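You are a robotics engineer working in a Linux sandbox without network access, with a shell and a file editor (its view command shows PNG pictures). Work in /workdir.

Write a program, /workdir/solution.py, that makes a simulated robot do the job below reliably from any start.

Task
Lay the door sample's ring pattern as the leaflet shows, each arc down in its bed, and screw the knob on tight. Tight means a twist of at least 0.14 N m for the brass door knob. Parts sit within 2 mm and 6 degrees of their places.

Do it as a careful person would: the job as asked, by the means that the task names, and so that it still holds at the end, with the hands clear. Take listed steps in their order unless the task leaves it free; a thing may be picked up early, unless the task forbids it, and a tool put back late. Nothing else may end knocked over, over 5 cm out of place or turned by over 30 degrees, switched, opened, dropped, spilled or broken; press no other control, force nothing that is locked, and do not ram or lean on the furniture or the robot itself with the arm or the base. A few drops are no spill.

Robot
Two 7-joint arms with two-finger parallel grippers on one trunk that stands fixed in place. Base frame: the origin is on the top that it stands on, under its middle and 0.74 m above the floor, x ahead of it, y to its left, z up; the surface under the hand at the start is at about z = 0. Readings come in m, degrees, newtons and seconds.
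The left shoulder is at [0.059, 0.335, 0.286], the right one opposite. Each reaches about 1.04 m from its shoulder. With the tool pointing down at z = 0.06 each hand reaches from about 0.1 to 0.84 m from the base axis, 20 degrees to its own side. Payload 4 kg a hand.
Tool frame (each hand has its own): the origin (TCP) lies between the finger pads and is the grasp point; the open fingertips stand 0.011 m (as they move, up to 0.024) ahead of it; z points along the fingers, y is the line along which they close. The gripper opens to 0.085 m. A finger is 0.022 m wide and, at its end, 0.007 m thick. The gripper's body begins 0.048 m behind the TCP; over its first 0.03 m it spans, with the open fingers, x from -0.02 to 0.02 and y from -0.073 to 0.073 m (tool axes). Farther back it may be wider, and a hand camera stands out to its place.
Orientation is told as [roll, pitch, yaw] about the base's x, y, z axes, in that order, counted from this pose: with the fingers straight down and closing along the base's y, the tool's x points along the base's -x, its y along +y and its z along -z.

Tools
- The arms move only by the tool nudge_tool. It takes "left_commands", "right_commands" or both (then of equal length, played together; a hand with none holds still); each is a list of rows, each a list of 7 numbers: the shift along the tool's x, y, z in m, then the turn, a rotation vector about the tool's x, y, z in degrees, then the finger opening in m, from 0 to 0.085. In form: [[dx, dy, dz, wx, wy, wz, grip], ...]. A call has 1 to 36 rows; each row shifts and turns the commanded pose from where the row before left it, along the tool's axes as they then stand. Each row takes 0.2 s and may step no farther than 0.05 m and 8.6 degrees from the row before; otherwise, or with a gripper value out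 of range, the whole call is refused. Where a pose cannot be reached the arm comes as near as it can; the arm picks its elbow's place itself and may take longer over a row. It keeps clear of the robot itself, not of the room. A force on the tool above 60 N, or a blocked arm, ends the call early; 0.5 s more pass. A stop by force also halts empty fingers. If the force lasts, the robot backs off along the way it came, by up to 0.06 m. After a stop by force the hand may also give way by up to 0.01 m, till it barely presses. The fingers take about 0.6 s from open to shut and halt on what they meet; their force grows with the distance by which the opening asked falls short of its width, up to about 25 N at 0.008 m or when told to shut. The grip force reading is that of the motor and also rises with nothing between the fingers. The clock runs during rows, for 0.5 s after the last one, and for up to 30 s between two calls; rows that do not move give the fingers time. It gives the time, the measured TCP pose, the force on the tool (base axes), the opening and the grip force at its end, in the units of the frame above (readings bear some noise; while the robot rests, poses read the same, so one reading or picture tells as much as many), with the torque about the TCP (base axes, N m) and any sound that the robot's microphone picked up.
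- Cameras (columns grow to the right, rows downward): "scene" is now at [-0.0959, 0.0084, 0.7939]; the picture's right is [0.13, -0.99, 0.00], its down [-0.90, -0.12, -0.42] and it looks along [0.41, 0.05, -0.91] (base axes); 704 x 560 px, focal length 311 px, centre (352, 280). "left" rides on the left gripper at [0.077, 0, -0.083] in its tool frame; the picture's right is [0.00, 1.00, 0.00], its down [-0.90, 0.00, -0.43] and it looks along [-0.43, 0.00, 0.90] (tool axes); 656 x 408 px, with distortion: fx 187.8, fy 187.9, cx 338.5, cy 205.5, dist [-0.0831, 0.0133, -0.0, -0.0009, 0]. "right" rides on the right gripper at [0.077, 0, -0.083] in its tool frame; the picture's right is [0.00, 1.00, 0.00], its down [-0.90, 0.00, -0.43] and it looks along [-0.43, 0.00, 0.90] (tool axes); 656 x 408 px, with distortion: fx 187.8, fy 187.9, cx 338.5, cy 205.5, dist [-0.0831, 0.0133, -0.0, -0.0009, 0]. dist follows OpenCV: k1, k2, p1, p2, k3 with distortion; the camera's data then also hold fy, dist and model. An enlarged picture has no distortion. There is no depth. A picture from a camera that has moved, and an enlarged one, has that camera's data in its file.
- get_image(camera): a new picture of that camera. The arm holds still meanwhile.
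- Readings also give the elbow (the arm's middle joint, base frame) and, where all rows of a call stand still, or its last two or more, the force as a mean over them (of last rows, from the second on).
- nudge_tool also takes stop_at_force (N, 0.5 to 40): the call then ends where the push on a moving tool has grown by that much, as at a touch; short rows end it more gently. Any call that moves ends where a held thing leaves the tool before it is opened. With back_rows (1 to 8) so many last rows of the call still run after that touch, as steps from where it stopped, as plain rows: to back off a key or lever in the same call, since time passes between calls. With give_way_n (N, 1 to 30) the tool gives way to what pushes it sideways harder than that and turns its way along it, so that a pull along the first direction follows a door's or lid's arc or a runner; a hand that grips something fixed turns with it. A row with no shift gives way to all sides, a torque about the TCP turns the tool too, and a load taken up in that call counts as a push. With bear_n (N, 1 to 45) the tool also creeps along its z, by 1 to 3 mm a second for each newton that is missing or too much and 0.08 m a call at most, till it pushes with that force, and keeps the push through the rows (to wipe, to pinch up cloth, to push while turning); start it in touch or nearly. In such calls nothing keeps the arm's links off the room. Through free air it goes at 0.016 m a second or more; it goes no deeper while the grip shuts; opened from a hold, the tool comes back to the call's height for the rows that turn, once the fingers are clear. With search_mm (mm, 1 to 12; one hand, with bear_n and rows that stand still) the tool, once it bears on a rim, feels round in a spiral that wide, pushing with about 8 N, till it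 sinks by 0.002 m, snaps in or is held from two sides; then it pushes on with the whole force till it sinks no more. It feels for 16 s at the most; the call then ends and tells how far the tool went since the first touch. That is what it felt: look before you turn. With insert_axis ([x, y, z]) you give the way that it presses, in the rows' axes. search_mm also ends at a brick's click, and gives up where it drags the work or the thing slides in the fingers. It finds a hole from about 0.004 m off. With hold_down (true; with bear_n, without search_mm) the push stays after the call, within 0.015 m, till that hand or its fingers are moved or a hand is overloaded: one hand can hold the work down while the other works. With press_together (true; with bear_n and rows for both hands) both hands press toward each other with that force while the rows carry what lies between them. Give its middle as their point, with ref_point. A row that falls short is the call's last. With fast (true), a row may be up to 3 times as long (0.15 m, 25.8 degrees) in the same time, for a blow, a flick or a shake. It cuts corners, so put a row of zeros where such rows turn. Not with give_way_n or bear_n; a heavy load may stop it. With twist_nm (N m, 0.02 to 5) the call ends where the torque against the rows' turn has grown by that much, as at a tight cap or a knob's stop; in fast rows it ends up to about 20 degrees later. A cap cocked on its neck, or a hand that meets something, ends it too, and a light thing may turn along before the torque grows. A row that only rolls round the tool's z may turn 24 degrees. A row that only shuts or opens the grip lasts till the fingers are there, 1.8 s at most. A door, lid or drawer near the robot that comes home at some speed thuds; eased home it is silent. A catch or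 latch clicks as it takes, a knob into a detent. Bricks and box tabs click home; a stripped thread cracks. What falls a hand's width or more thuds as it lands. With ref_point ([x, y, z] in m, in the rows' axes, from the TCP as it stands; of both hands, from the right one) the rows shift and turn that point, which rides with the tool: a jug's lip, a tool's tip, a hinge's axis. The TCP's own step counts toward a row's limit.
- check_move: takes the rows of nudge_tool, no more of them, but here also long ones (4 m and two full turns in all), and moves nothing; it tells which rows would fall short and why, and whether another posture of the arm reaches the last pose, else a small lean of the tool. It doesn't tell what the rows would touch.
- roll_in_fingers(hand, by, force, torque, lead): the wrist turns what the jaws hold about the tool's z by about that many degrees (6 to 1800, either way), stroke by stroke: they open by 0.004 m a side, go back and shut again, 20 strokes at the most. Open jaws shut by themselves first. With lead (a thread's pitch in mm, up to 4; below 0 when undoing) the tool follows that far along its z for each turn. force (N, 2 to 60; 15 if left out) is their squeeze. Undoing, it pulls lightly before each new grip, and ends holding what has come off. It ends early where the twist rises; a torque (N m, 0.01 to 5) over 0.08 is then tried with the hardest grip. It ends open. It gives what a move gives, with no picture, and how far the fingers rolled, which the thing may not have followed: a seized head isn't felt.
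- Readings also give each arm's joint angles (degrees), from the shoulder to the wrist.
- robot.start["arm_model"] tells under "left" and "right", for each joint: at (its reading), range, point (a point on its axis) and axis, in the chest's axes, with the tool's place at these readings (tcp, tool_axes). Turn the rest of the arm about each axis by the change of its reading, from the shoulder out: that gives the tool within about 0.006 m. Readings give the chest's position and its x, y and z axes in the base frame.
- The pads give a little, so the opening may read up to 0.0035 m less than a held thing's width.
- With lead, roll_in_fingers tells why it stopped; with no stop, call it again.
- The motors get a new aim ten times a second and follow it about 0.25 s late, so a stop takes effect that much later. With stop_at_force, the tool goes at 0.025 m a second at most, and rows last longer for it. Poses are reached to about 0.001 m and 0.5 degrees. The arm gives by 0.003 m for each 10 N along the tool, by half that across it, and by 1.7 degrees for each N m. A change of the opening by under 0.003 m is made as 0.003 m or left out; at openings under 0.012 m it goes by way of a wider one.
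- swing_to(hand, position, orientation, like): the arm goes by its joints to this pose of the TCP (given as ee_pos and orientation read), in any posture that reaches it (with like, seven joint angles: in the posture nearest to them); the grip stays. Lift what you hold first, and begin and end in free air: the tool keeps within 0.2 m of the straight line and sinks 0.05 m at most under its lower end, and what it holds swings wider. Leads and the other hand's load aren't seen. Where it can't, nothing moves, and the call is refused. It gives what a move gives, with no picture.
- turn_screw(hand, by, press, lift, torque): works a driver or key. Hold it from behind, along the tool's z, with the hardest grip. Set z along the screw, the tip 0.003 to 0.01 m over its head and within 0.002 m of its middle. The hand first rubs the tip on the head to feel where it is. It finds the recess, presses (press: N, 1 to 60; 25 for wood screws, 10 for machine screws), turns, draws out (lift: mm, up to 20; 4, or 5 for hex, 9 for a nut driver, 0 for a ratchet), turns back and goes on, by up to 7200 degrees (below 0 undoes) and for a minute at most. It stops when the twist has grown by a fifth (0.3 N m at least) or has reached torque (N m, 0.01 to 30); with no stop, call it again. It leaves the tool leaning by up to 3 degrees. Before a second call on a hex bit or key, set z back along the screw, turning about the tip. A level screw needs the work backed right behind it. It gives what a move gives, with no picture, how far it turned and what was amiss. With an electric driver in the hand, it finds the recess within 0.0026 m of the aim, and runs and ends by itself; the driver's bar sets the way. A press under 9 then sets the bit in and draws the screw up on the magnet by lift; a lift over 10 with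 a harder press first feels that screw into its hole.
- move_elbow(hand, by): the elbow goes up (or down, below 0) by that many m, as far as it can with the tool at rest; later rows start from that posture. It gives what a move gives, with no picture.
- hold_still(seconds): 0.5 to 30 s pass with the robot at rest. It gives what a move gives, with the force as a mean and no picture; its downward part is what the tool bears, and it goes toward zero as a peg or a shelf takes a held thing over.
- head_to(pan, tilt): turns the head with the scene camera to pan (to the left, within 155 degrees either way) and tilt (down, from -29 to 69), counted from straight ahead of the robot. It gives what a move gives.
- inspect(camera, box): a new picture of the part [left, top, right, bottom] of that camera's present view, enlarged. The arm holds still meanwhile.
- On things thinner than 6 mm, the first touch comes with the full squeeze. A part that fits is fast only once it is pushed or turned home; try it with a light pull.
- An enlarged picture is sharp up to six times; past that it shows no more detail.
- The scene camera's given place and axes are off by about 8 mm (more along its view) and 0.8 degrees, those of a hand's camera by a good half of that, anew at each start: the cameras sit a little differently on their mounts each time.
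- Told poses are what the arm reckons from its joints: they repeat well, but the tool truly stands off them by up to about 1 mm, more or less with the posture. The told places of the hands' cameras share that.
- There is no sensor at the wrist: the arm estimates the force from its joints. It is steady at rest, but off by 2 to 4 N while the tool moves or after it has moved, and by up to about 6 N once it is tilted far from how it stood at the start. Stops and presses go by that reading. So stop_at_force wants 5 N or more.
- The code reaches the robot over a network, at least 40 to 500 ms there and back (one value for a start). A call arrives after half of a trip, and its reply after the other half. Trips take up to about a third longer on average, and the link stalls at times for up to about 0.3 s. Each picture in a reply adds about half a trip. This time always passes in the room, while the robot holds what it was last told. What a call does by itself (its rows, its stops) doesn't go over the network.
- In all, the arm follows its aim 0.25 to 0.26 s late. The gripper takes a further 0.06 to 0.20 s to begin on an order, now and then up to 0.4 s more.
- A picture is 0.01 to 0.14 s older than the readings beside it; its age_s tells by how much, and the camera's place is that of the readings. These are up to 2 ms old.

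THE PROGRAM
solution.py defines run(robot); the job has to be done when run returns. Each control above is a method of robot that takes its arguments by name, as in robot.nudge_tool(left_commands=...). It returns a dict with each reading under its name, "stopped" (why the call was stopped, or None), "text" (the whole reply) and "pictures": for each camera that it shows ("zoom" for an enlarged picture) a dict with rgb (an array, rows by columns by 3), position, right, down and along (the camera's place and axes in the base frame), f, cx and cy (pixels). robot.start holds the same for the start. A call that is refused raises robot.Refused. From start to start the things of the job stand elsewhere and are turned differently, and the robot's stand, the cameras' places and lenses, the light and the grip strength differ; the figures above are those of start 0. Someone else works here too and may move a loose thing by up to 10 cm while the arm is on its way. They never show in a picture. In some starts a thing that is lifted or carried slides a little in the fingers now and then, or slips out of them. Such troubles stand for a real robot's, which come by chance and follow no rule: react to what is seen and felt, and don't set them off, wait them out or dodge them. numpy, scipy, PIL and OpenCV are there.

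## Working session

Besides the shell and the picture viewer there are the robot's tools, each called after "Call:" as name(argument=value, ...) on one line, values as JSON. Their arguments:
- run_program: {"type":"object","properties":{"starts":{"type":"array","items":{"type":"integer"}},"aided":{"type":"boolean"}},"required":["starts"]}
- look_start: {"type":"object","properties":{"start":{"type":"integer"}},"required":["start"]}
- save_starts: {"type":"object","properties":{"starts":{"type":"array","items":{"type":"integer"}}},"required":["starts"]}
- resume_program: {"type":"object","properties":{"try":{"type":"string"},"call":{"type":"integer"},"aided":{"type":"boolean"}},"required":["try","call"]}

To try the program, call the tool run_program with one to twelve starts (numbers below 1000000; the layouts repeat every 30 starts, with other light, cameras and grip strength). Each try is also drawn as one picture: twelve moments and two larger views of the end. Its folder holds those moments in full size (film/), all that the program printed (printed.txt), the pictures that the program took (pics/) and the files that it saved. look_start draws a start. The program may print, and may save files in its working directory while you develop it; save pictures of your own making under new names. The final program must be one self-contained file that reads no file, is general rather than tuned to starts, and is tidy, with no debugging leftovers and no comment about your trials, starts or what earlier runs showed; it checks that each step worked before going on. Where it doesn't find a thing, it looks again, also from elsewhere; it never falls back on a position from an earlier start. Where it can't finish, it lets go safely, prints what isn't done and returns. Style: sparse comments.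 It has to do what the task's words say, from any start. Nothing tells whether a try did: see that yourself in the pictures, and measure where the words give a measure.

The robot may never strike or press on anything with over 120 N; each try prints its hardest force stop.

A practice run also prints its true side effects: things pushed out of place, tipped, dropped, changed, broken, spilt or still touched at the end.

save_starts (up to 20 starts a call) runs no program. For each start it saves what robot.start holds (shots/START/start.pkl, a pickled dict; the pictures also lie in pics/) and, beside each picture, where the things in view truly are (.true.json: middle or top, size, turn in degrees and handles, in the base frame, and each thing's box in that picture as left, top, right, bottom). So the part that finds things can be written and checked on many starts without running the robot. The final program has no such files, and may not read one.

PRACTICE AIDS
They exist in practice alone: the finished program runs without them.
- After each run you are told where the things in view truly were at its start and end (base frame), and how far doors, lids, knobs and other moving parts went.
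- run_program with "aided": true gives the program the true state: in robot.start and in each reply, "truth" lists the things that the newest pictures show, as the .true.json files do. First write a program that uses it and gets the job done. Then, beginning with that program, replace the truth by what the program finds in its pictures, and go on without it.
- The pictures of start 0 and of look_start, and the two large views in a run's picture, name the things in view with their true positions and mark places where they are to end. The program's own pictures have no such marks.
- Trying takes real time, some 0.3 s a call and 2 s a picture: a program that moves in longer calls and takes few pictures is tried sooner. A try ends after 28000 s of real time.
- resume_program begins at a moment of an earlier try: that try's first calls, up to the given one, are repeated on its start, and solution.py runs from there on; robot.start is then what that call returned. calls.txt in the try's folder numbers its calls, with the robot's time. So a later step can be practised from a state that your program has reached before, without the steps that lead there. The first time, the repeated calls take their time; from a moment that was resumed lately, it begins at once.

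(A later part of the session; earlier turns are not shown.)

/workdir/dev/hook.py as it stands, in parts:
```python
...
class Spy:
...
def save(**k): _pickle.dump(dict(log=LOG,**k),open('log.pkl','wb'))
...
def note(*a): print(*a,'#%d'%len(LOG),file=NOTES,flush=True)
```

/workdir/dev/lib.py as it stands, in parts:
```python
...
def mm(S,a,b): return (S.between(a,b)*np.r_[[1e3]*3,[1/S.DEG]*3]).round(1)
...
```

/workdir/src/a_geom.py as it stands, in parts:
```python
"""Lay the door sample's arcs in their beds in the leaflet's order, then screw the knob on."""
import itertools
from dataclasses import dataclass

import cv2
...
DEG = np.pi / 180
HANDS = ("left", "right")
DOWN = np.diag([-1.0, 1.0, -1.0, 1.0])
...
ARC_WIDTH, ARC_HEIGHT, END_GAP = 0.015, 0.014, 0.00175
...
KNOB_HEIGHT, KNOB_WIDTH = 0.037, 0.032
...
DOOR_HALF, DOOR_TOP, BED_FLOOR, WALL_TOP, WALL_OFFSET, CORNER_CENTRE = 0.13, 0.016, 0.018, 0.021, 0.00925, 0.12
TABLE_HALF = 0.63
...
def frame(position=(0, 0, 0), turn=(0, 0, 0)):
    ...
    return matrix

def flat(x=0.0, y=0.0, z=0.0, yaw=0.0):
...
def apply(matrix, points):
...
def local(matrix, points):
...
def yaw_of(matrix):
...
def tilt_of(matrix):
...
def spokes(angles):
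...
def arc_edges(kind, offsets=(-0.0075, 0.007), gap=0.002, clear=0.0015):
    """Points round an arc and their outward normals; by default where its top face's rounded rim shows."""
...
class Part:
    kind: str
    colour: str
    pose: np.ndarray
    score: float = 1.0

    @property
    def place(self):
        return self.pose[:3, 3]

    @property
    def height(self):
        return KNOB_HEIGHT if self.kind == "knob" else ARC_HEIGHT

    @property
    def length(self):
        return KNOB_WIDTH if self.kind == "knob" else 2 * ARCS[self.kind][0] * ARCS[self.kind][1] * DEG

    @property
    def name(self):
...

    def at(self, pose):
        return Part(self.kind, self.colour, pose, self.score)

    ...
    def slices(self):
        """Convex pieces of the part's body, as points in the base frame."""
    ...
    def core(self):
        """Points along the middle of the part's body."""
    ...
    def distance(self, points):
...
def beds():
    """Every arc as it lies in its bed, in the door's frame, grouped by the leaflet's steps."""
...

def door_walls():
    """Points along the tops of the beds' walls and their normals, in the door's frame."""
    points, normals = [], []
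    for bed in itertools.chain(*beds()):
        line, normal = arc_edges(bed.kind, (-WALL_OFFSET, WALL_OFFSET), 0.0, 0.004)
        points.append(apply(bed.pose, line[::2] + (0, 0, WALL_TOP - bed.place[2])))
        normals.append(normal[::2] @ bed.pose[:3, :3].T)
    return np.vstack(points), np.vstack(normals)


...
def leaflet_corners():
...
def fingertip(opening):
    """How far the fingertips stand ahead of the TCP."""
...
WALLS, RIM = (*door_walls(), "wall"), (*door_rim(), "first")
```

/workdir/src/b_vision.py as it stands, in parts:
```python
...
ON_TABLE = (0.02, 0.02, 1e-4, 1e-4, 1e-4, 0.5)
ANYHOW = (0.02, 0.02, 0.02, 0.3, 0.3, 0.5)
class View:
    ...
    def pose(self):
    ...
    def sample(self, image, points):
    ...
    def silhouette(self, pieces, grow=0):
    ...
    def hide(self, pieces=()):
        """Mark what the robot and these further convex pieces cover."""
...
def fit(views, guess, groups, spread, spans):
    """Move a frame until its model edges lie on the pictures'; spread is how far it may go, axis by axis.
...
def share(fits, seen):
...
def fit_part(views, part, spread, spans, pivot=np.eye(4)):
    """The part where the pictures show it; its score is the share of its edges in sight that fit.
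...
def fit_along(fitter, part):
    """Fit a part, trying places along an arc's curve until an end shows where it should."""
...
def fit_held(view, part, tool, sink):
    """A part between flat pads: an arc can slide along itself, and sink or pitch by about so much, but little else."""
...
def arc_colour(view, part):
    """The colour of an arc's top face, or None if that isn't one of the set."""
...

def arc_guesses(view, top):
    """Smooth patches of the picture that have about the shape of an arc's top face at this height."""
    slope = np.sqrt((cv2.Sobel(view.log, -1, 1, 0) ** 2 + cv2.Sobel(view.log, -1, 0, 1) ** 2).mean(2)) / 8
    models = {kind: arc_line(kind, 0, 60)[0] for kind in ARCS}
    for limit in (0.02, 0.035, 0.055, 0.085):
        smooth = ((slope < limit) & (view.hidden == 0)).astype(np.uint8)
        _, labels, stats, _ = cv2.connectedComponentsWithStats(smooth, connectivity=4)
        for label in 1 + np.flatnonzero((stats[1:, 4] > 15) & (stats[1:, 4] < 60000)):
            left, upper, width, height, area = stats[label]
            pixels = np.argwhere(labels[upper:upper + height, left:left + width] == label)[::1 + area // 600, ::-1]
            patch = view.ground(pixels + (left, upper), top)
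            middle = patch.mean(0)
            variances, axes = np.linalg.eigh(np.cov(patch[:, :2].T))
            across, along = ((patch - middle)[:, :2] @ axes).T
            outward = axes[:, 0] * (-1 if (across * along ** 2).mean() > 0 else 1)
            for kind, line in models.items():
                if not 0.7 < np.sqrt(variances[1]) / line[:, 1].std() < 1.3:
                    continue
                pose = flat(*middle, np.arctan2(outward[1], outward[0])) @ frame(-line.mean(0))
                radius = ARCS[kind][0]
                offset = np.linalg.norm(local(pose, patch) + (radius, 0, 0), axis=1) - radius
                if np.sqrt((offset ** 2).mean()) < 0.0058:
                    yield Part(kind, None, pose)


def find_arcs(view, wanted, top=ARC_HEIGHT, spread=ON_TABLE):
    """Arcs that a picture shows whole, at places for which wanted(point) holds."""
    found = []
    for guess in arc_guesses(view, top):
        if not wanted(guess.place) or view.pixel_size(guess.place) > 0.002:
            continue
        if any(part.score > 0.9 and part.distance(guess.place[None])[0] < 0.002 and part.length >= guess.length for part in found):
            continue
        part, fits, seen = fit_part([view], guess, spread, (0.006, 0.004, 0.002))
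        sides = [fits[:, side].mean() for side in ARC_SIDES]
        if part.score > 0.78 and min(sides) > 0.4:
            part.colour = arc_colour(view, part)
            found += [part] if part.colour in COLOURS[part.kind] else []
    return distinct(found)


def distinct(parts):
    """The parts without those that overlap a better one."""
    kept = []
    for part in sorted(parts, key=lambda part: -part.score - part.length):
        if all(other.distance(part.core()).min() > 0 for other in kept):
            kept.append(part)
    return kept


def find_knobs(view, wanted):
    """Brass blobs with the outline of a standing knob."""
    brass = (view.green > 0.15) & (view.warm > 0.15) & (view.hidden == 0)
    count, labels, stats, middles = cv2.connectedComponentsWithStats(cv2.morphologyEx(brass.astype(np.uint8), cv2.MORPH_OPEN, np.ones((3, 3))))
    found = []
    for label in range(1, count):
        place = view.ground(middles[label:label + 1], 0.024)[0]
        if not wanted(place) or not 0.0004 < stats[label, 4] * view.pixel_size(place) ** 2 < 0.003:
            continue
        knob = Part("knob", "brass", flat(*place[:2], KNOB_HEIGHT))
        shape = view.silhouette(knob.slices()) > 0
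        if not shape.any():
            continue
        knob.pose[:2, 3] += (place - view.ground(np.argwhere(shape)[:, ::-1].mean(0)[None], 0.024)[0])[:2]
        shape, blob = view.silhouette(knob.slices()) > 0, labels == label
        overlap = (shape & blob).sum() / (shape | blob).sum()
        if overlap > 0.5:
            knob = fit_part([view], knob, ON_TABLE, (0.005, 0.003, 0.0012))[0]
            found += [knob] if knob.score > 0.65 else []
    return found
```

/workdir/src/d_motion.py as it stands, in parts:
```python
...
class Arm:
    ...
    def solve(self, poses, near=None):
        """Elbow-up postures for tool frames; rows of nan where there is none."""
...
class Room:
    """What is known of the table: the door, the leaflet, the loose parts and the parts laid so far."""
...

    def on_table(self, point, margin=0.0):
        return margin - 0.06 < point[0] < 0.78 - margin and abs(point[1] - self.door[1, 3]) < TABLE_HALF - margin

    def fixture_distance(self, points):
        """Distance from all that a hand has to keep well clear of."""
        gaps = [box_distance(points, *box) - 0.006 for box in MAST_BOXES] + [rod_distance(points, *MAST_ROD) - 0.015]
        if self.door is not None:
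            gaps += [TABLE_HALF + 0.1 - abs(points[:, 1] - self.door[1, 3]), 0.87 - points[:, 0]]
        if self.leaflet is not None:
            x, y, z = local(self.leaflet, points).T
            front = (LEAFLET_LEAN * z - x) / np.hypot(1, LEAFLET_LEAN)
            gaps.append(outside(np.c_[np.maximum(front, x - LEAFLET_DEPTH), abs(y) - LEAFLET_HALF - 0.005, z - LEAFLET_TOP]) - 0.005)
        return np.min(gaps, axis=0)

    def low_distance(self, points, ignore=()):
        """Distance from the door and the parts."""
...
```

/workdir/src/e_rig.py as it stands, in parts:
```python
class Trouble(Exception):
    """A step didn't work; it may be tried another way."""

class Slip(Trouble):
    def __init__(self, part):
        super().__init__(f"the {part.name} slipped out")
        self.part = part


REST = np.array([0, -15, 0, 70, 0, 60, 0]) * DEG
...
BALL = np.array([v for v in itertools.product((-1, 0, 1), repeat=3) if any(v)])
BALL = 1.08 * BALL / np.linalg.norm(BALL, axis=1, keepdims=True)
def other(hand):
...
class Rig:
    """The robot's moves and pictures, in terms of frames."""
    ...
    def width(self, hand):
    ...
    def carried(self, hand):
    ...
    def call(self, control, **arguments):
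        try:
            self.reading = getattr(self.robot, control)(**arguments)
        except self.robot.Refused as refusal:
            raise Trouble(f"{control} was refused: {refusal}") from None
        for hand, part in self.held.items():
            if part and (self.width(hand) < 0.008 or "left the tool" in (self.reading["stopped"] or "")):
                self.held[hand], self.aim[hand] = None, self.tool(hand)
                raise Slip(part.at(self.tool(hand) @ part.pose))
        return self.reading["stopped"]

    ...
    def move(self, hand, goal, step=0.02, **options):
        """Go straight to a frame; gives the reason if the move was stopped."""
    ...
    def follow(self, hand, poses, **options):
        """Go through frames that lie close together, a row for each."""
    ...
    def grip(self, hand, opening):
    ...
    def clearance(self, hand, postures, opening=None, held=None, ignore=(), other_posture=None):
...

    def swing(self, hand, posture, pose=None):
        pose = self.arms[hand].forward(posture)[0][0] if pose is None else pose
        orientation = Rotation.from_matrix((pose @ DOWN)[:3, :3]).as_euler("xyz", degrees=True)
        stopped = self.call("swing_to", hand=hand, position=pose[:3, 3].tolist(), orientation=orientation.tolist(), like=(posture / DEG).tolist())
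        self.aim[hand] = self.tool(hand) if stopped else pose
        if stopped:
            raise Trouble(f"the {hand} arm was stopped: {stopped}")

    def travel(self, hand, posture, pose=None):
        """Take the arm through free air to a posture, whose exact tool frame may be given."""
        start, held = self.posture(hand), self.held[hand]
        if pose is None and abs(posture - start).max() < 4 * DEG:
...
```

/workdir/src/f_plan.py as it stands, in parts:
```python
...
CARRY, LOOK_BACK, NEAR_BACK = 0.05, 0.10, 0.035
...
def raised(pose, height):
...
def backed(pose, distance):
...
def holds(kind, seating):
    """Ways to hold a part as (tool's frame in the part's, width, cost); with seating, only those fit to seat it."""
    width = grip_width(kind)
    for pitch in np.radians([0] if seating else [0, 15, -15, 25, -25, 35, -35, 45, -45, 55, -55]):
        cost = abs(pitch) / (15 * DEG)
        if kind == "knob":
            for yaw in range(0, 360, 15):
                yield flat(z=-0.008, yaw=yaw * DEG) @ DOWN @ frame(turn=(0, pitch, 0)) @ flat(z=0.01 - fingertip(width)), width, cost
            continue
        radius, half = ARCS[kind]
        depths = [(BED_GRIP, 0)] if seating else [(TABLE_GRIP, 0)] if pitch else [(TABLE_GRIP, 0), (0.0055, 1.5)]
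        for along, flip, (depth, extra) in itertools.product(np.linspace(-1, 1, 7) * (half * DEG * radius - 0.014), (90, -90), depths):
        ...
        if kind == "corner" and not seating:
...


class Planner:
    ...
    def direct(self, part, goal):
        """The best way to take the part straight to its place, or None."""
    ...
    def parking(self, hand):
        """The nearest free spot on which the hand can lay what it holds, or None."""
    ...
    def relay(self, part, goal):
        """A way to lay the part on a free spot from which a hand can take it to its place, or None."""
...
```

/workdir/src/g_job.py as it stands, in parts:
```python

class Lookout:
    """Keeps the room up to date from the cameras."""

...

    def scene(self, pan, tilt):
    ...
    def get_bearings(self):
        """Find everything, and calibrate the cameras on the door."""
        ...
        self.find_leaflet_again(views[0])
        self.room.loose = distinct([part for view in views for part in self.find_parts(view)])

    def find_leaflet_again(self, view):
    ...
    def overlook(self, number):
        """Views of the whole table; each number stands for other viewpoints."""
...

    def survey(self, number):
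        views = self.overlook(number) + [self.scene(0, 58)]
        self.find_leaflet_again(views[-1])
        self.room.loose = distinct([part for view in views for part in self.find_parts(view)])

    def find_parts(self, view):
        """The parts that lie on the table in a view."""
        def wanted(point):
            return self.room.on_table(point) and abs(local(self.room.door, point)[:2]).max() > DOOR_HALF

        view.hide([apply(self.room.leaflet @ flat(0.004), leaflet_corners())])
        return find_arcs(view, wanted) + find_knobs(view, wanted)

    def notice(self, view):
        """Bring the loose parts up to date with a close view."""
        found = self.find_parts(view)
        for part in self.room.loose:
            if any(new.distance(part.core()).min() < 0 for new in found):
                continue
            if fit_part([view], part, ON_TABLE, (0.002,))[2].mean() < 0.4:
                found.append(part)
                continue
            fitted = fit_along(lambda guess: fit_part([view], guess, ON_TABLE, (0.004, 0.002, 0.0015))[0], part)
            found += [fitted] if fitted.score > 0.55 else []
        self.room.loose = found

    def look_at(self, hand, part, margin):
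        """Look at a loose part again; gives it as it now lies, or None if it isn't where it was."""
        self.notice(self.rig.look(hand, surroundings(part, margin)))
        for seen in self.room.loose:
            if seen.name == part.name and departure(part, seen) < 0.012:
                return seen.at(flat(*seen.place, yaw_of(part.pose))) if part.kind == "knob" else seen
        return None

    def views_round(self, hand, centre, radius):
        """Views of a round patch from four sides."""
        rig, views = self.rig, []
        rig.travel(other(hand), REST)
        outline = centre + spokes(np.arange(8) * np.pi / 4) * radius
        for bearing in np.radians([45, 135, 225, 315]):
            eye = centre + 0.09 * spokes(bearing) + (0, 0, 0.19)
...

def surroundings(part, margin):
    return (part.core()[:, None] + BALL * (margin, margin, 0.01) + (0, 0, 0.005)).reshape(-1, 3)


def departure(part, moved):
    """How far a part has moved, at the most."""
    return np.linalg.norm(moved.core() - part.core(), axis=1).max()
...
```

```bash
cd /workdir; python - <<'E'
p='src/a_geom.py';s=open(p).read()
s=s.replace("import itertools\n","import itertools\nfrom collections import Counter\n")
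s=s.replace('''    def at(self, pose):''','''    @property
    def on_table(self):
        return abs(self.place[2] - self.height) < 0.002 and self.pose[2, 2] > np.cos(2 * DEG)

    def at(self, pose):''')
s=s.replace('''def door_walls():''','''def knob_seat():
    return Part("knob", "brass", flat(z=BED_FLOOR + KNOB_HEIGHT))


def departure(part, moved):
    """How far a part has moved, at the most."""
    return np.linalg.norm(moved.core() - part.core(), axis=1).max()


def overlap(part, others):
    return any(part.distance(other.core()).min() < 0 for other in others)


def door_walls():''')
s=s.rstrip()+'''
INVENTORY = Counter(part.name for part in itertools.chain(*beds(), [knob_seat()]))
'''
open(p,'w').write(s)

p='src/b_vision.py';s=open(p).read()
s=s.replace('''        if all(other.distance(part.core()).min() > 0 for other in kept):
            kept.append(part)''','''        if not overlap(part, kept):
            kept.append(part)''')
s=s.replace('''        overlap = (shape & blob).sum() / (shape | blob).sum()
        if overlap > 0.5:''','''        if (shape & blob).sum() > 0.5 * (shape | blob).sum():''')
s=s.replace("def find_arcs(view, wanted, top=ARC_HEIGHT, spread=ON_TABLE):\n    \"\"\"Arcs that a picture shows whole,","def find_arcs(view, wanted):\n    \"\"\"Arcs that a picture shows whole and flat on the table,")
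s=s.replace("arc_guesses(view, top):\n        if not wanted","arc_guesses(view, ARC_HEIGHT):\n        if not wanted").replace("fit_part([view], guess, spread, (0.006, 0.004, 0.002))","fit_part([view], guess, ON_TABLE, (0.006, 0.004, 0.002))")
s=s.replace('''def distinct(parts):''','''def find_strays(views, wanted):
    """Arcs that lie anyhow, as several views agree on them; wanted(part) tells which may be."""
    found = []
    for view, top in itertools.product(views, (0.018, 0.035, 0.048)):
        for guess in arc_guesses(view, top):
            if not wanted(guess) or overlap(guess, [part for part in found if part.score > 0.85]):
                continue
            rough = fit_part([view], guess, ANYHOW, (0.006, 0.004, 0.002))[0]
            if rough.score < 0.65 or not wanted(rough):
                continue
            part = fit_along(lambda start: fit_part(views, start, ANYHOW, (0.006, 0.004, 0.002, 0.0015))[0], rough)
            part.colour = arc_colour(view, part)
            found += [part] if part.score > 0.65 and part.colour and wanted(part) else []
    return distinct(found)


def distinct(parts):''')
open(p,'w').write(s)

p='src/d_motion.py';s=open(p).read()
s=s.replace('''    def fixture_distance(''','''    def on_door(self, points):
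        return abs(local(self.door, points)[..., :2]).max(-1) < DOOR_HALF

    def missing(self):
        return INVENTORY - Counter(part.name for part in self.loose + self.laid)

    def register(self, found):
        """Take in fresh sightings; one part too many means that the nearest of its kind has been moved."""
        self.loose = [part for part in self.loose if not overlap(part, found)]
        for new in found:
            twins = [part for part in self.loose if part.name == new.name and part not in found]
            if twins and new.name not in self.missing():
                self.loose.remove(min(twins, key=lambda part: np.linalg.norm(part.place - new.place)))
            self.loose.append(new)

    def fixture_distance(''')
s=s.replace("def on_table(self, point, margin=0.0):\n        return margin - 0.06 < point[0] < 0.78 - margin and abs(point[1] - self.door[1, 3]) < TABLE_HALF - margin","def over_table(self, point):\n        return -0.06 < point[0] < 0.78 and abs(point[1] - self.door[1, 3]) < TABLE_HALF")
open(p,'w').write(s)

p='src/e_rig.py';s=open(p).read()
s=s.replace('''class Slip(Trouble):''','''class Refusal(Trouble):
    pass


class Slip(Trouble):''')
s=s.replace('raise Trouble(f"{control} was refused','raise Refusal(f"{control} was refused')
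s=s.replace('''    def swing(self, hand, posture, pose=None):
''','''    def swing(self, hand, posture, pose=None, halvings=2):
''')
s=s.replace('''        stopped = self.call("swing_to", hand=hand, position=pose[:3, 3].tolist(), orientation=orientation.tolist(), like=(posture / DEG).tolist())
''','''        try:
            stopped = self.call("swing_to", hand=hand, position=pose[:3, 3].tolist(), orientation=orientation.tolist(), like=(posture / DEG).tolist())
        except Refusal:
            if not halvings:
                raise
            self.swing(hand, (self.posture(hand) + posture) / 2, None, halvings - 1)
            return self.swing(hand, posture, pose, halvings - 1)
''')
open(p,'w').write(s)

p='src/f_plan.py';s=open(p).read()
s=s.replace("flat(z=0.01 - fingertip(width))","flat(z=0.008 - fingertip(width))")
open(p,'w').write(s)

s=open('src/g_job.py').read()
a=s.index('    def survey(self, number)')
open('src/g_look.py','w').write(s[:a].replace('''        self.room.loose = distinct([part for view in views for part in self.find_parts(view)])
''','''        self.room.register(distinct([part for view in views for part in self.find_parts(view)]))
''').replace('''
class Lookout:''','''
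def surroundings(part, margin):
    return (part.core()[:, None] + BALL * (margin, margin, 0.01) + (0, 0, 0.005)).reshape(-1, 3)


class Lookout:''')+'''    def survey(self, number):
        views = self.overlook(number) + [self.scene(0, 58)]
        self.find_leaflet_again(views[-1])
        self.room.register(distinct([part for view in views for part in self.find_parts(view)]))

    def hide_leaflet(self, view):
        view.hide([apply(self.room.leaflet @ flat(0.004), leaflet_corners())])

    def find_parts(self, view):
        """The parts that lie on the table in a view."""
        strays = [part for part in self.room.loose if not part.on_table]

        def wanted(point):
            return (self.room.over_table(point) and not self.room.on_door(point)
                    and all(np.hypot(*(part.core() - point).T[:2]).min() > 0.025 for part in strays))

        self.hide_leaflet(view)
        return find_arcs(view, wanted) + find_knobs(view, wanted)

    def notice(self, view):
        """Bring the loose parts up to date with a close view."""
        found = self.find_parts(view)
        for part in list(self.room.loose):
            if overlap(part, found) or fit_part([view], part, ON_TABLE, (0.002,))[2].mean() < 0.4:
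                continue
            self.room.loose.remove(part)
            fitted = fit_along(lambda guess: fit_part([view], guess, ON_TABLE, (0.004, 0.002, 0.0015))[0], part)
            found += [fitted] if fitted.score > 0.55 else []
        self.room.register(found)

    def look_at(self, hand, part, margin):
        """Look at a loose part again; gives it as it now lies, or None if it isn't where it was."""
        self.notice(self.rig.look(hand, surroundings(part, margin)))
        for seen in self.room.loose:
            if seen.name == part.name and departure(part, seen) < 0.012:
                if part.kind == "knob" and part.on_table:
                    seen.pose = flat(*seen.place, yaw_of(part.pose))
                return seen
        return None

    def viewpoints(self, hand, centre):
        """For each of four sides, the postures and tool frames from which this hand's camera sees a point."""
        rig, sides = self.rig, []
        for bearing in np.radians([45, 135, 225, 315]):
            for height, yaws in ((0.19, (90, -90, 120, -120)), (0.24, (90, -90, 135, -135, 180))):
                eye = centre + 0.09 * spokes(bearing) + (0, 0, height)
                poses = [flat(*eye, bearing + yaw * DEG) @ DOWN @ frame(-rig.eyes[hand][:3, 3]) for yaw in yaws]
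                spots = [(posture, pose) for posture, pose in zip(rig.arms[hand].solve(poses), poses)
                         if np.isfinite(posture).all() and rig.clearance(hand, posture, other_posture=REST)[0] > 0.02]
                if spots:
                    sides.append(spots)
                    break
        return sides

    def views_round(self, centre):
        """Views of the patch round a point, from as many sides as a hand can reach."""
        rig, views = self.rig, []
        sides = {hand: self.viewpoints(hand, centre) for hand in HANDS}
        hand = max(HANDS, key=lambda hand: len(sides[hand]) - rig.tool(hand)[2, 3])
        rig.travel(other(hand), REST)
        for spots in sides[hand]:
            rig.travel(hand, *min(spots, key=lambda spot: abs(spot[0] - rig.posture(hand)).sum()))
            views.append(rig.look(hand, centre + spokes(np.arange(8) * np.pi / 4) * 0.16))
        return views

    def locate_door(self, view, covers):
        """The door's frame as this view tells it, from the walls and arcs that these parts don't cover."""
        door, groups = self.room.door, []
        covered = view.silhouette([piece for part in covers + self.room.laid for piece in part.slices()])
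        for points, normals, style in (WALLS, RIM):
            band = apply(door, points[:, None] + normals[:, None] * np.array([-0.0012, 0, 0.0012])[:, None])
            bare = np.nan_to_num(view.sample(covered, band), nan=1).max(1) == 0
            groups += [(points[bare], normals[bare], style)] if bare.sum() > 8 else []
        for part in self.room.laid:
            place, (points, normals) = np.linalg.inv(door) @ part.pose, arc_edges(part.kind)
            groups.append((apply(place, points[::2]), normals[::2] @ place[:3, :3].T, "strongest"))
        view.hide([piece for part in covers for piece in part.slices()])
        door, fits, seen = fit([view], door, groups, (0.001, 0.001, 0.0005, 0.002, 0.002, 0.003), (0.003, 0.002, 0.0015))
        note('  door', fits.sum(), seen.sum(), mm(self.room.door, door))
        view.hide()
        if share(fits, seen) < 0.5 or fits.sum() < 40:
            raise Trouble("the door's beds weren't made out")
        return door

    def door_views(self):
        """Views of the door, each with its camera set right by what it shows."""
        views = self.views_round(apply(self.room.door, (0, 0, DOOR_TOP)))
        if len(views) < 2:
            raise Trouble("the door can't be seen from two sides")
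        for view in views:
            view.told = self.room.door @ np.linalg.inv(self.locate_door(view, [])) @ view.told
            view.hide()
        return views

    def check_beds(self, limits):
        """Count as loose again each laid arc that stands higher than the limit for its bed, or has left it."""
        views = self.door_views()
        for bed in [part for part in self.room.laid if part.kind != "knob"]:
            part = fit_along(lambda guess: fit_part(views, guess, ANYHOW, (0.0015, 0.0015, 0.0012))[0], bed)
            shift = part.core() - bed.core()
            rise = max(shift[[0, -1], 2].max(), shift[:, 2].max() - 0.0006)
            note('  check', bed.name, round(part.score, 2), (shift[[0, 7, 14], 2] * 1e3).round(1), round(np.hypot(*shift.T[:2]).max() * 1e3, 1))
            if part.score < 0.55 or rise > limits[bed] or np.hypot(*shift.T[:2]).max() > limits[bed] + 0.001:
                note('UNSEATED', bed.name)
                self.room.laid.remove(bed)
                self.room.loose += [part] if part.score >= 0.55 else []
        self.gather(views)

    def gather(self, views):
        """Add the missing parts that these views of one patch show, however they lie."""
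        missing = self.room.missing()

        def wanted(part):
            return (any(name.endswith(part.name if part.colour else f"{part.kind} arc") for name in missing)
                    and self.room.over_table(part.place) and self.room.low_distance(part.core()).min() > 0.001)

        for view in views:
            self.hide_leaflet(view)
        found = find_strays(views, wanted) if missing and len(views) > 1 else []
        for part in found:
            note('stray', part.name, round(part.score, 2), part.place.round(4), round(tilt_of(part.pose) / DEG))
            if part.core()[:, 2].max() < ARC_HEIGHT / 2 + 0.0035:
                part.pose = flat(*part.place[:2], ARC_HEIGHT, yaw_of(part.pose))
        self.room.register(found)
        for view in views if self.room.missing() else ():
            self.notice(view)

    def search(self, name, near=None):
        """Look for a missing part: round a point, on the door, then over the whole table from several sides."""
        looks = [] if near is None else [lambda: self.gather(self.views_round(near * (1, 1, 0)))]
        surveys = [lambda number=number: self.survey(number) for number in range(4)]
        for look in looks + surveys[:1] + [lambda: self.gather(self.door_views())] + surveys[1:]:
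            if name in self.room.missing():
                note('search', name)
                look()
        if name in self.room.missing():
            raise Trouble(f"the {name} wasn't found")
''')
s=open('src/g_look.py').read().replace("self.room.on_table(","self.room.over_table(");open('src/g_look.py','w').write(s)
E
rm src/g_job.py; cat > src/h_job.py <<'E'


TRIES, KNOB_TWIST, THREAD_LEAD, THREAD_START = 5, 0.25, 1.0, 0.0063


class Job:
    def __init__(self, robot):
        self.room = Room()
        self.rig = Rig(robot, self.room)
        self.lookout, self.planner = Lookout(self.rig), Planner(self.rig)
        self.attempt, self.lost, self.tight = None, None, False

    def go(self, hand, pose):
        posture = self.rig.arms[hand].solve(pose)[0]
        if not np.isfinite(posture).all():
            raise Trouble(f"out of the {hand} arm's reach")
        self.rig.travel(hand, posture, pose)

    def approach(self, part, way):
        """Bring the open hand over the part; gives the part as it lies, or None if the way no longer suits."""
        rig, hand = self.rig, way.hand
        rig.travel(other(hand), REST)
        rig.grip(hand, way.opening)
        self.go(hand, backed(part.pose @ way.hold, LOOK_BACK))
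        seen = self.lookout.look_at(hand, part, 0.06)
        if seen:
            rig.move(hand, backed(seen.pose @ way.hold, NEAR_BACK))
            seen = self.lookout.look_at(hand, seen, 0.03)
        if seen:
            posture = rig.arms[hand].solve(seen.pose @ way.hold, rig.posture(hand))
            if np.isfinite(posture).all() and rig.clearance(hand, posture, ignore=[seen])[0] > -0.001:
                return seen
        rig.move(hand, backed(part.pose @ way.hold, LOOK_BACK))
        if not seen:
            self.lookout.notice(rig.look(hand, surroundings(part, 0.16)))
            self.lookout.search(part.name, part.place)
        return None

    def take(self, part, way):
        """Pick the part up; gives False if it doesn't lie as it did."""
        rig, hand = self.rig, way.hand
        self.attempt = hand, part.pose @ way.hold
        seen = self.approach(part, way)
        if not seen:
            return False
        grasp = seen.pose @ way.hold
        rig.move(hand, backed(grasp, 0.016))
        if rig.move(hand, grasp, stop_at_force=10):
            raise Trouble(f"the fingers met something beside the {part.name}")
        rig.grip(hand, 0.0)
        note('width', part.name, round(way.width, 4), rig.width(hand), rig.reading[hand + '_finger_force'], 'moved', round(departure(part, seen), 4))
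        if not -0.005 < rig.width(hand) - way.width < 0.003:
            raise Trouble(f"the fingers didn't close on the {part.name}")
        self.room.loose.remove(seen)
        gripped = fit_held(rig.look(hand, surroundings(seen, 0.015)), seen, rig.tool(hand), 1e-5)
        note('gripped', round(gripped.score, 2), mm(seen.pose, gripped.pose))
        gripped = gripped if gripped.score > 0.65 else seen
        rig.held[hand] = gripped.at(np.linalg.inv(rig.tool(hand)) @ gripped.pose)
        rig.move(hand, raised(rig.aim[hand], max(0.02, CARRY - seen.points()[:, 2].min())))
        return True

    def let_go(self, hand):
        self.rig.held[hand] = None
        self.rig.grip(hand, min(0.085, self.rig.width(hand) + 0.008))

    def put_down(self, hand, pose):
        rig, part = self.rig, self.rig.held[hand]
        tool = pose @ np.linalg.inv(part.pose)
        self.attempt = hand, tool
        self.go(hand, raised(tool, CARRY))
        rig.move(hand, raised(tool, 0.015))
        rig.move(hand, tool, stop_at_force=8)
        self.room.loose.append(part.at(pose))
        self.let_go(hand)
        rig.move(hand, backed(rig.aim[hand], LOOK_BACK))
        self.lookout.notice(rig.look(hand, surroundings(part.at(pose), 0.05)))
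        self.lookout.search(part.name, pose[:3, 3])

    def fetch(self, goal):
        """Get a part for this place into a hand that can bring it there; gives the hand."""
        for _ in range(TRIES):
            if not any(part.name == goal.name for part in self.room.loose):
                self.lookout.search(goal.name)
            parts = sorted((part for part in self.room.loose if part.name == goal.name), key=lambda part: departure(part, goal))
            parts = [part for part in parts if not part.on_table][:1] or parts
            ways = [(way, part) for part in parts for way in [self.planner.direct(part, goal)] if way]
            ways = ways or [(way, part) for part in parts for way in [self.planner.relay(part, goal)] if way]
            if not ways:
                raise Trouble(f"no way to take the {goal.name}")
            way, part = min(ways, key=lambda entry: entry[0].cost)
            note('==', part.name, way.hand, round(way.cost, 1), 'direct' if way.rest is None else 'relay', round(tilt_of(way.hold) / DEG), self.rig.reading['t'])
            if not self.take(part, way):
                note('MOVED')
                continue
            if way.rest is None:
                return way.hand
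            self.put_down(way.hand, way.rest)
        raise Trouble(f"the {goal.name} couldn't be taken")

    def line_up(self, hand, goal):
        """Look at the held part over its place; gives the tool's frame that would seat it."""
        rig, part = self.rig, self.rig.carried(hand)
        view = rig.look(hand, np.vstack([surroundings(part, 0.012), surroundings(goal, 0.035)]))
        fitted = fit_held(view, part, rig.tool(hand), 1e-5)
        note('  held', round(fitted.score, 2), mm(part.pose, fitted.pose))
        if fitted.score > 0.7 and departure(part, fitted) > 0.002:
            note('SLID')
            rig.held[hand] = part.at(np.linalg.inv(rig.tool(hand)) @ fitted.pose)
        door = self.lookout.locate_door(view, [rig.carried(hand)])
        return door @ np.linalg.inv(self.room.door) @ goal.pose @ np.linalg.inv(rig.held[hand].pose)

    def bring(self, hand, goal):
        """Carry the held part to just over its place; gives the tool's frame that would seat it."""
        self.attempt = hand, goal.pose @ np.linalg.inv(self.rig.held[hand].pose)
        self.go(hand, raised(self.attempt[1], CARRY - BED_FLOOR))
        self.rig.move(hand, raised(self.line_up(hand, goal), 0.019))
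        return self.line_up(hand, goal)

    def lay(self, bed):
        """Lower an arc in small circles, so that it finds its way between the walls before it bears on them."""
        rig, hand = self.rig, self.fetch(bed)
        seat = self.bring(hand, bed)
        stopped = rig.move(hand, raised(seat, 0.003), stop_at_force=10)
        note('  seat', bool(stopped), mm(seat, rig.tool(hand)), rig.reading[hand + '_wrist_force'])
        if rig.tool(hand)[2, 3] - seat[2, 3] > 0.007:
            raise Trouble(f"the {bed.name} met something over its bed")
        angles = np.linspace(0, 6 * np.pi, 37)[1:]
        radii = 0.0025 * np.minimum(1, np.minimum(angles, angles[-1] - angles) / 2)
        rig.follow(hand, [rig.aim[hand] @ flat(radius * np.cos(angle), radius * np.sin(angle), 0.0045 * angle / angles[-1], 10 * radius * np.sin(1.5 * angle))
                          for angle, radius in zip(angles, radii)])
        note('  rub', mm(seat, rig.tool(hand)), rig.reading[hand + '_wrist_force'], rig.reading['stopped'])
        self.let_go(hand)
        self.room.laid.append(bed)
        rig.move(hand, raised(rig.aim[hand], 0.06))
        laid = fit_part([rig.look(hand, surroundings(bed, 0.03))], bed, ON_TABLE, (0.003, 0.0015))[0]
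        note('  laid', round(laid.score, 2), round(departure(bed, laid) * 1e3, 1))
        return laid.score > 0.55 and departure(bed, laid) < 0.0035

    def lay_step(self, step):
        """Fill these beds, until they and all that were filled before are seen to be down."""
        due = self.room.laid + step
        for limit in np.linspace(0.0013, 0.002, TRIES):
            limits = {bed: limit if bed in step else 0.002 for bed in due}
            for bed in [bed for bed in due if bed not in self.room.laid]:
                if not self.persist(self.lay, bed) and len(self.room.laid) < len(due):
                    self.persist(self.lookout.check_beds, limits)
                    if bed not in self.room.laid:
                        break
            else:
                self.persist(self.lookout.check_beds, limits)
            if len(self.room.laid) == len(due):
                return
        raise Trouble("an arc wouldn't go down in its bed")

    def set_knob(self, goal):
        """Set the knob on the stud, down to the start of its thread; gives the hand, which still holds it."""
        rig, hand = self.rig, self.fetch(goal)
        turned = [goal.pose @ flat(yaw=yaw * DEG) for yaw in range(0, 360, 15)]
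        wrists = rig.arms[hand].solve(turned @ np.linalg.inv(rig.held[hand].pose))[:, 6]
        seat = self.bring(hand, goal.at(turned[np.nan_to_num(abs(wrists), nan=np.inf).argmin()]))
        rig.move(hand, raised(seat, 0.003), stop_at_force=8)
        note('  touch', mm(seat, rig.tool(hand)))
        if rig.tool(hand)[2, 3] - seat[2, 3] > THREAD_START + 0.002:
            rig.follow(hand, [rig.aim[hand]] * 2, bear_n=8, search_mm=5)
            note('  SEARCH', mm(seat, rig.tool(hand)), rig.reading['stopped'])
        miss = rig.tool(hand)[:3, 3] - seat[:3, 3]
        if not 0.0035 < miss[2] < THREAD_START + 0.003 or np.hypot(*miss[:2]) > 0.006:
            raise Trouble("the knob didn't go onto the stud")
        rig.held[hand] = None
        self.room.laid.append(goal)
        return hand

    def tighten(self, hand):
        """Turn the knob until it holds the twist twice without giving way."""
        rig = self.rig
        for _ in range(8):
            stopped = rig.call("roll_in_fingers", hand=hand, by=1800, force=25, torque=KNOB_TWIST, lead=THREAD_LEAD)
            rig.aim[hand], rig.opening[hand] = rig.tool(hand), rig.width(hand)
            note('  roll', rig.tool(hand)[:3, 3].round(4), rig.reading['fingers rolled'], stopped)
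            if "torque asked" in (stopped or "") and abs(rig.reading["fingers rolled"]) < 20:
                return
        raise Trouble("the knob doesn't come tight")

    def knob_is_home(self, goal):
        knob = fit_part(self.lookout.door_views(), goal, (0.02, 0.02, 0.02, 0.1, 0.1, 1e-4), (0.004, 0.002, 0.0012))[0]
        note('  knob', round(knob.score, 2), mm(goal.pose, knob.pose))
        return knob.score > 0.55 and departure(goal, knob) < 0.002

    def recover(self):
        """Get the hands free and clear, and find what has slipped."""
        rig = self.rig
        for hand in HANDS:
            if not rig.held[hand] and rig.opening[hand] == 0 and rig.width(hand) > 0.008:
                self.let_go(hand)
            if rig.tool(hand)[2, 3] < 0.08:
                rig.move(hand, backed(rig.tool(hand), 0.04))
            if rig.held[hand]:
                spot = self.planner.parking(hand)
                if spot is None:
                    raise Trouble(f"no place to put the {rig.held[hand].name}")
                self.put_down(hand, spot)
        if self.lost:
            self.lookout.search(self.lost.name, self.lost.place)
            self.lost = None

    def persist(self, action, *arguments):
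        """Do something, and after a mishap put things right and try again."""
        for tries_left in reversed(range(TRIES)):
            try:
                self.recover()
                self.attempt = None
                return action(*arguments)
            except Trouble as trouble:
                note('TROUBLE', trouble, self.rig.reading['t'])
                if not tries_left:
                    raise
                if isinstance(trouble, Slip):
                    self.lost = trouble.part
                elif self.attempt:
                    self.planner.failed.append(self.attempt)

    def work(self):
        self.persist(self.lookout.get_bearings)
        for step in beds():
            self.lay_step([bed.at(self.room.door @ bed.pose) for bed in step])
        goal = knob_seat().at(self.room.door @ knob_seat().pose)
        self.tighten(self.persist(self.set_knob, goal))
        if not self.persist(self.knob_is_home, goal):
            raise Trouble("the knob has stopped short of the door")
        self.tight = True

    def stand_down(self):
        """Set down whatever is still held and take the hands clear."""
        rig, self.lost = self.rig, None
        with suppress(Trouble):
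            self.recover()
        for hand in HANDS:
            with suppress(Trouble):
                if rig.held[hand]:
                    rig.move(hand, raised(rig.aim[hand], -rig.carried(hand).points()[:, 2].min()), stop_at_force=8)
                    self.let_go(hand)
                    rig.move(hand, backed(rig.aim[hand], 0.06))
                rig.travel(hand, REST)

    def undone(self):
        arcs = INVENTORY - Counter(part.name for part in self.room.laid + [knob_seat()])
        return [f"lay {count} {name}" for name, count in arcs.items()] + ["screw the knob on tight"] * (not self.tight)
E
cat > src/z_run.py <<'E'


def run(robot):
    job = Job(robot)
    try:
        job.work()
    except Trouble as trouble:
        print(f"Stopped: {trouble}. Not done: {', '.join(job.undone())}.")
    finally:
        job.stand_down()
E
sed -i 's/^from dataclasses import/from contextlib import suppress\nfrom dataclasses import/' src/a_geom.py
sed -i "s/\[a-g\]_/[a-h]_/" dev/lib.py
cat > dev/x6.py <<'E'
def run(robot):
    import traceback
    job=Job(Spy(robot))
    try: job.work()
    except Trouble as trouble: print(f"Stopped: {trouble}. Not done: {', '.join(job.undone())}.")
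    except Exception: print(traceback.format_exc()[-700:])
    try: job.stand_down()
    except Exception: print(traceback.format_exc()[-400:])
    save(door=job.room.door,mounts=job.rig.mounts,leaflet=job.room.leaflet)
E
cat > dev/x7.py <<'E'
def run(robot):
    job=Job(Spy(robot));rig=job.rig
    job.lookout.get_bearings();goal=knob_seat().at(job.room.door@knob_seat().pose)
    hand=job.persist(job.set_knob,goal)
    def yaw():
        rig.look(hand,surroundings(goal,.03));t=[t for t in rig.robot.zoom['truth'] if 'knob' in t['name']][0];return t['yaw'],t['foot_top_z'],t['tilt']
    for tq in (.1,.1,.1,.1,.14,.18,.22,.25,.25,.3,.35,.4,.5,.6,.8,1.0,1.3):
        st=rig.call('roll_in_fingers',hand=hand,by=1800,force=25,torque=tq,lead=1.)
        note('TQ',tq,rig.reading.get('fingers rolled'),st,rig.reading.get('sound'),yaw(),[l for l in rig.reading['text'].split('\n') if 'sound' in l or 'crack' in l])
    note(list(rig.reading))
E
cat src/[a-h]_*.py dev/hook.py dev/x7.py > solution.py; python -c "import ast;ast.parse(open('solution.py').read())"
```

```text
(no output)
```

Call:
run_program(starts=[4], aided=true)

```text
start 4: the program ran to its end; ended at 533 s after 79 calls; force stops 0; side effects: none; picture: runs/017_start4/film.png
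truly, at the start (base frame, m): cream inner arc middle [0.218, -0.113, 0.007], turned -97.0 degrees; teal inner arc middle [0.385, -0.405, 0.007], turned -128.0 degrees; gold middle arc middle [0.134, -0.198, 0.007], turned -130.0 degrees; cream middle arc middle [0.301, -0.287, 0.007], turned 114.0 degrees; gold middle arc middle [0.466, -0.214, 0.007], turned -1.0 degrees; cream middle arc middle [0.389, -0.101, 0.007], turned -157.0 degrees; teal outer arc middle [0.276, 0.358, 0.007], turned -93.0 degrees; gold outer arc middle [0.385, 0.35, 0.007], turned 105.0 degrees; teal outer arc middle [0.37, 0.537, 0.007], turned -136.0 degrees; gold outer arc middle [0.123, 0.14, 0.007], turned -93.0 degrees; cream corner arc middle [0.147, 0.257, 0.007], turned 178.0 degrees; cream corner arc middle [0.207, 0.57, 0.007], turned -80.0 degrees; cream corner arc middle [0.484, 0.316, 0.007], turned -94.0 degrees; cream corner arc middle [0.554, 0.412, 0.007], turned 140.0 degrees; brass door knob middle [0.5, -0.017, 0.019], turned 137.0 degrees; door sample leaflet middle [0.655, 0.112, 0.133], turned -92.0 degrees
truly, at the end (base frame, m): cream inner arc middle [0.218, -0.113, 0.007], turned -97.0 degrees; gold middle arc middle [0.134, -0.198, 0.007], turned -130.0 degrees; cream middle arc middle [0.301, -0.287, 0.007], turned 114.0 degrees; gold middle arc middle [0.466, -0.214, 0.007], turned -1.0 degrees; cream middle arc middle [0.389, -0.101, 0.007], turned -157.0 degrees; teal outer arc middle [0.276, 0.358, 0.007], turned -93.0 degrees; gold outer arc middle [0.385, 0.35, 0.007], turned 105.0 degrees; teal outer arc middle [0.37, 0.537, 0.007], turned -136.0 degrees; gold outer arc middle [0.123, 0.14, 0.007], turned -93.0 degrees; cream corner arc middle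 [0.147, 0.257, 0.007], turned 178.0 degrees; cream corner arc middle [0.207, 0.57, 0.007], turned -80.0 degrees; cream corner arc middle [0.484, 0.316, 0.007], turned -94.0 degrees; cream corner arc middle [0.554, 0.412, 0.007], turned 140.0 degrees; brass door knob middle [0.36, 0.1, 0.037], turned 48.0 degrees; door sample leaflet middle [0.655, 0.112, 0.133], turned -92.0 degrees
```

```bash
cd /workdir; cut -c1-260 runs/017_start4/notes.txt
```

```text
== brass knob right 0.0 direct 0 75.5 #13
width brass knob 0.032 0.0316 40.6 moved 0.0012 #15
gripped 0.93 -0.1 -0.3 0.0 0.0 -0.0 -0.0 #16
  held 0.96 -0.5 0.1 0.0 -0.0 -0.0 -0.0 #17
  door 92 96 0.2 0.2 0.1 -0.0 0.0 -0.1 #17
  held 0.95 -0.3 -0.1 -0.0 0.0 0.0 -0.0 #18
  door 66 68 0.1 0.3 -0.1 -0.0 0.0 -0.1 #18
  touch 0.1 0.1 -6.2 -0.1 -0.1 0.2 #18
TQ 0.1 920.0 None None (-152.0, [0.022, 0.059], 0) [] #19
TQ 0.1 720.0 None None (-151.0, [0.02, 0.057], 0) [] #20
TQ 0.1 502.0 the twist at the wrist rose to the torque asked for None (60.0, [0.018, 0.055], 0) [] #21
TQ 0.1 0.0 the twist at the wrist rose to the torque asked for None (58.0, [0.018, 0.055], 0) [] #22
TQ 0.14 0.0 the twist at the wrist rose to the torque asked for None (56.0, [0.018, 0.055], 0) [] #23
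TQ 0.18 2.0 the twist at the wrist rose to the torque asked for None (52.0, [0.018, 0.055], 0) [] #24
TQ 0.22 2.0 the twist at the wrist rose to the torque asked for None (49.0, [0.018, 0.055], 0) [] #25
TQ 0.25 2.0 the twist at the wrist rose to the torque asked for None (48.0, [0.018, 0.055], 0) [] #26
TQ 0.25 2.0 the twist at the wrist rose to the torque asked for None (48.0, [0.018, 0.055], 0) [] #27
TQ 0.3 2.0 the twist at the wrist rose to the torque asked for None (49.0, [0.018, 0.055], 0) [] #28
TQ 0.35 1.0 the twist at the wrist rose to the torque asked for None (48.0, [0.018, 0.055], 0) [] #29
TQ 0.4 2.0 the twist at the wrist rose to the torque asked for None (48.0, [0.018, 0.055], 0) [] #30
TQ 0.5 1.0 the twist at the wrist rose to the torque asked for None (48.0, [0.018, 0.055], 0) [] #31
TQ 0.6 10.0 the twist at the wrist rose to the torque asked for None (50.0, [0.018, 0.055], 0) [] #32
TQ 0.8 196.0 it turns too hard, or the strokes slip, at about 0.69 N m None (47.0, [0.018, 0.055], 0) [] #33
TQ 1.0 166.0 it turns too hard, or the strokes slip, at about 0.72 N m None (48.0, [0.018, 0.055], 0) [] #34
TQ 1.3 160.0 it turns too hard, or the strokes slip, at about 0.76 N m None (48.0, [0.018, 0.055], 0) [] #35
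['stopped', 'text', 't', 'left_ee_pos', 'left_orientation', 'left_wrist_force', 'left_mean force', 'left_moment', 'left_gripper_width', 'left_finger_force', 'left_joint angles', 'left_elbow', 'right_ee_pos', 'right_orientation', 'right_wrist_force', 'right_mea
```

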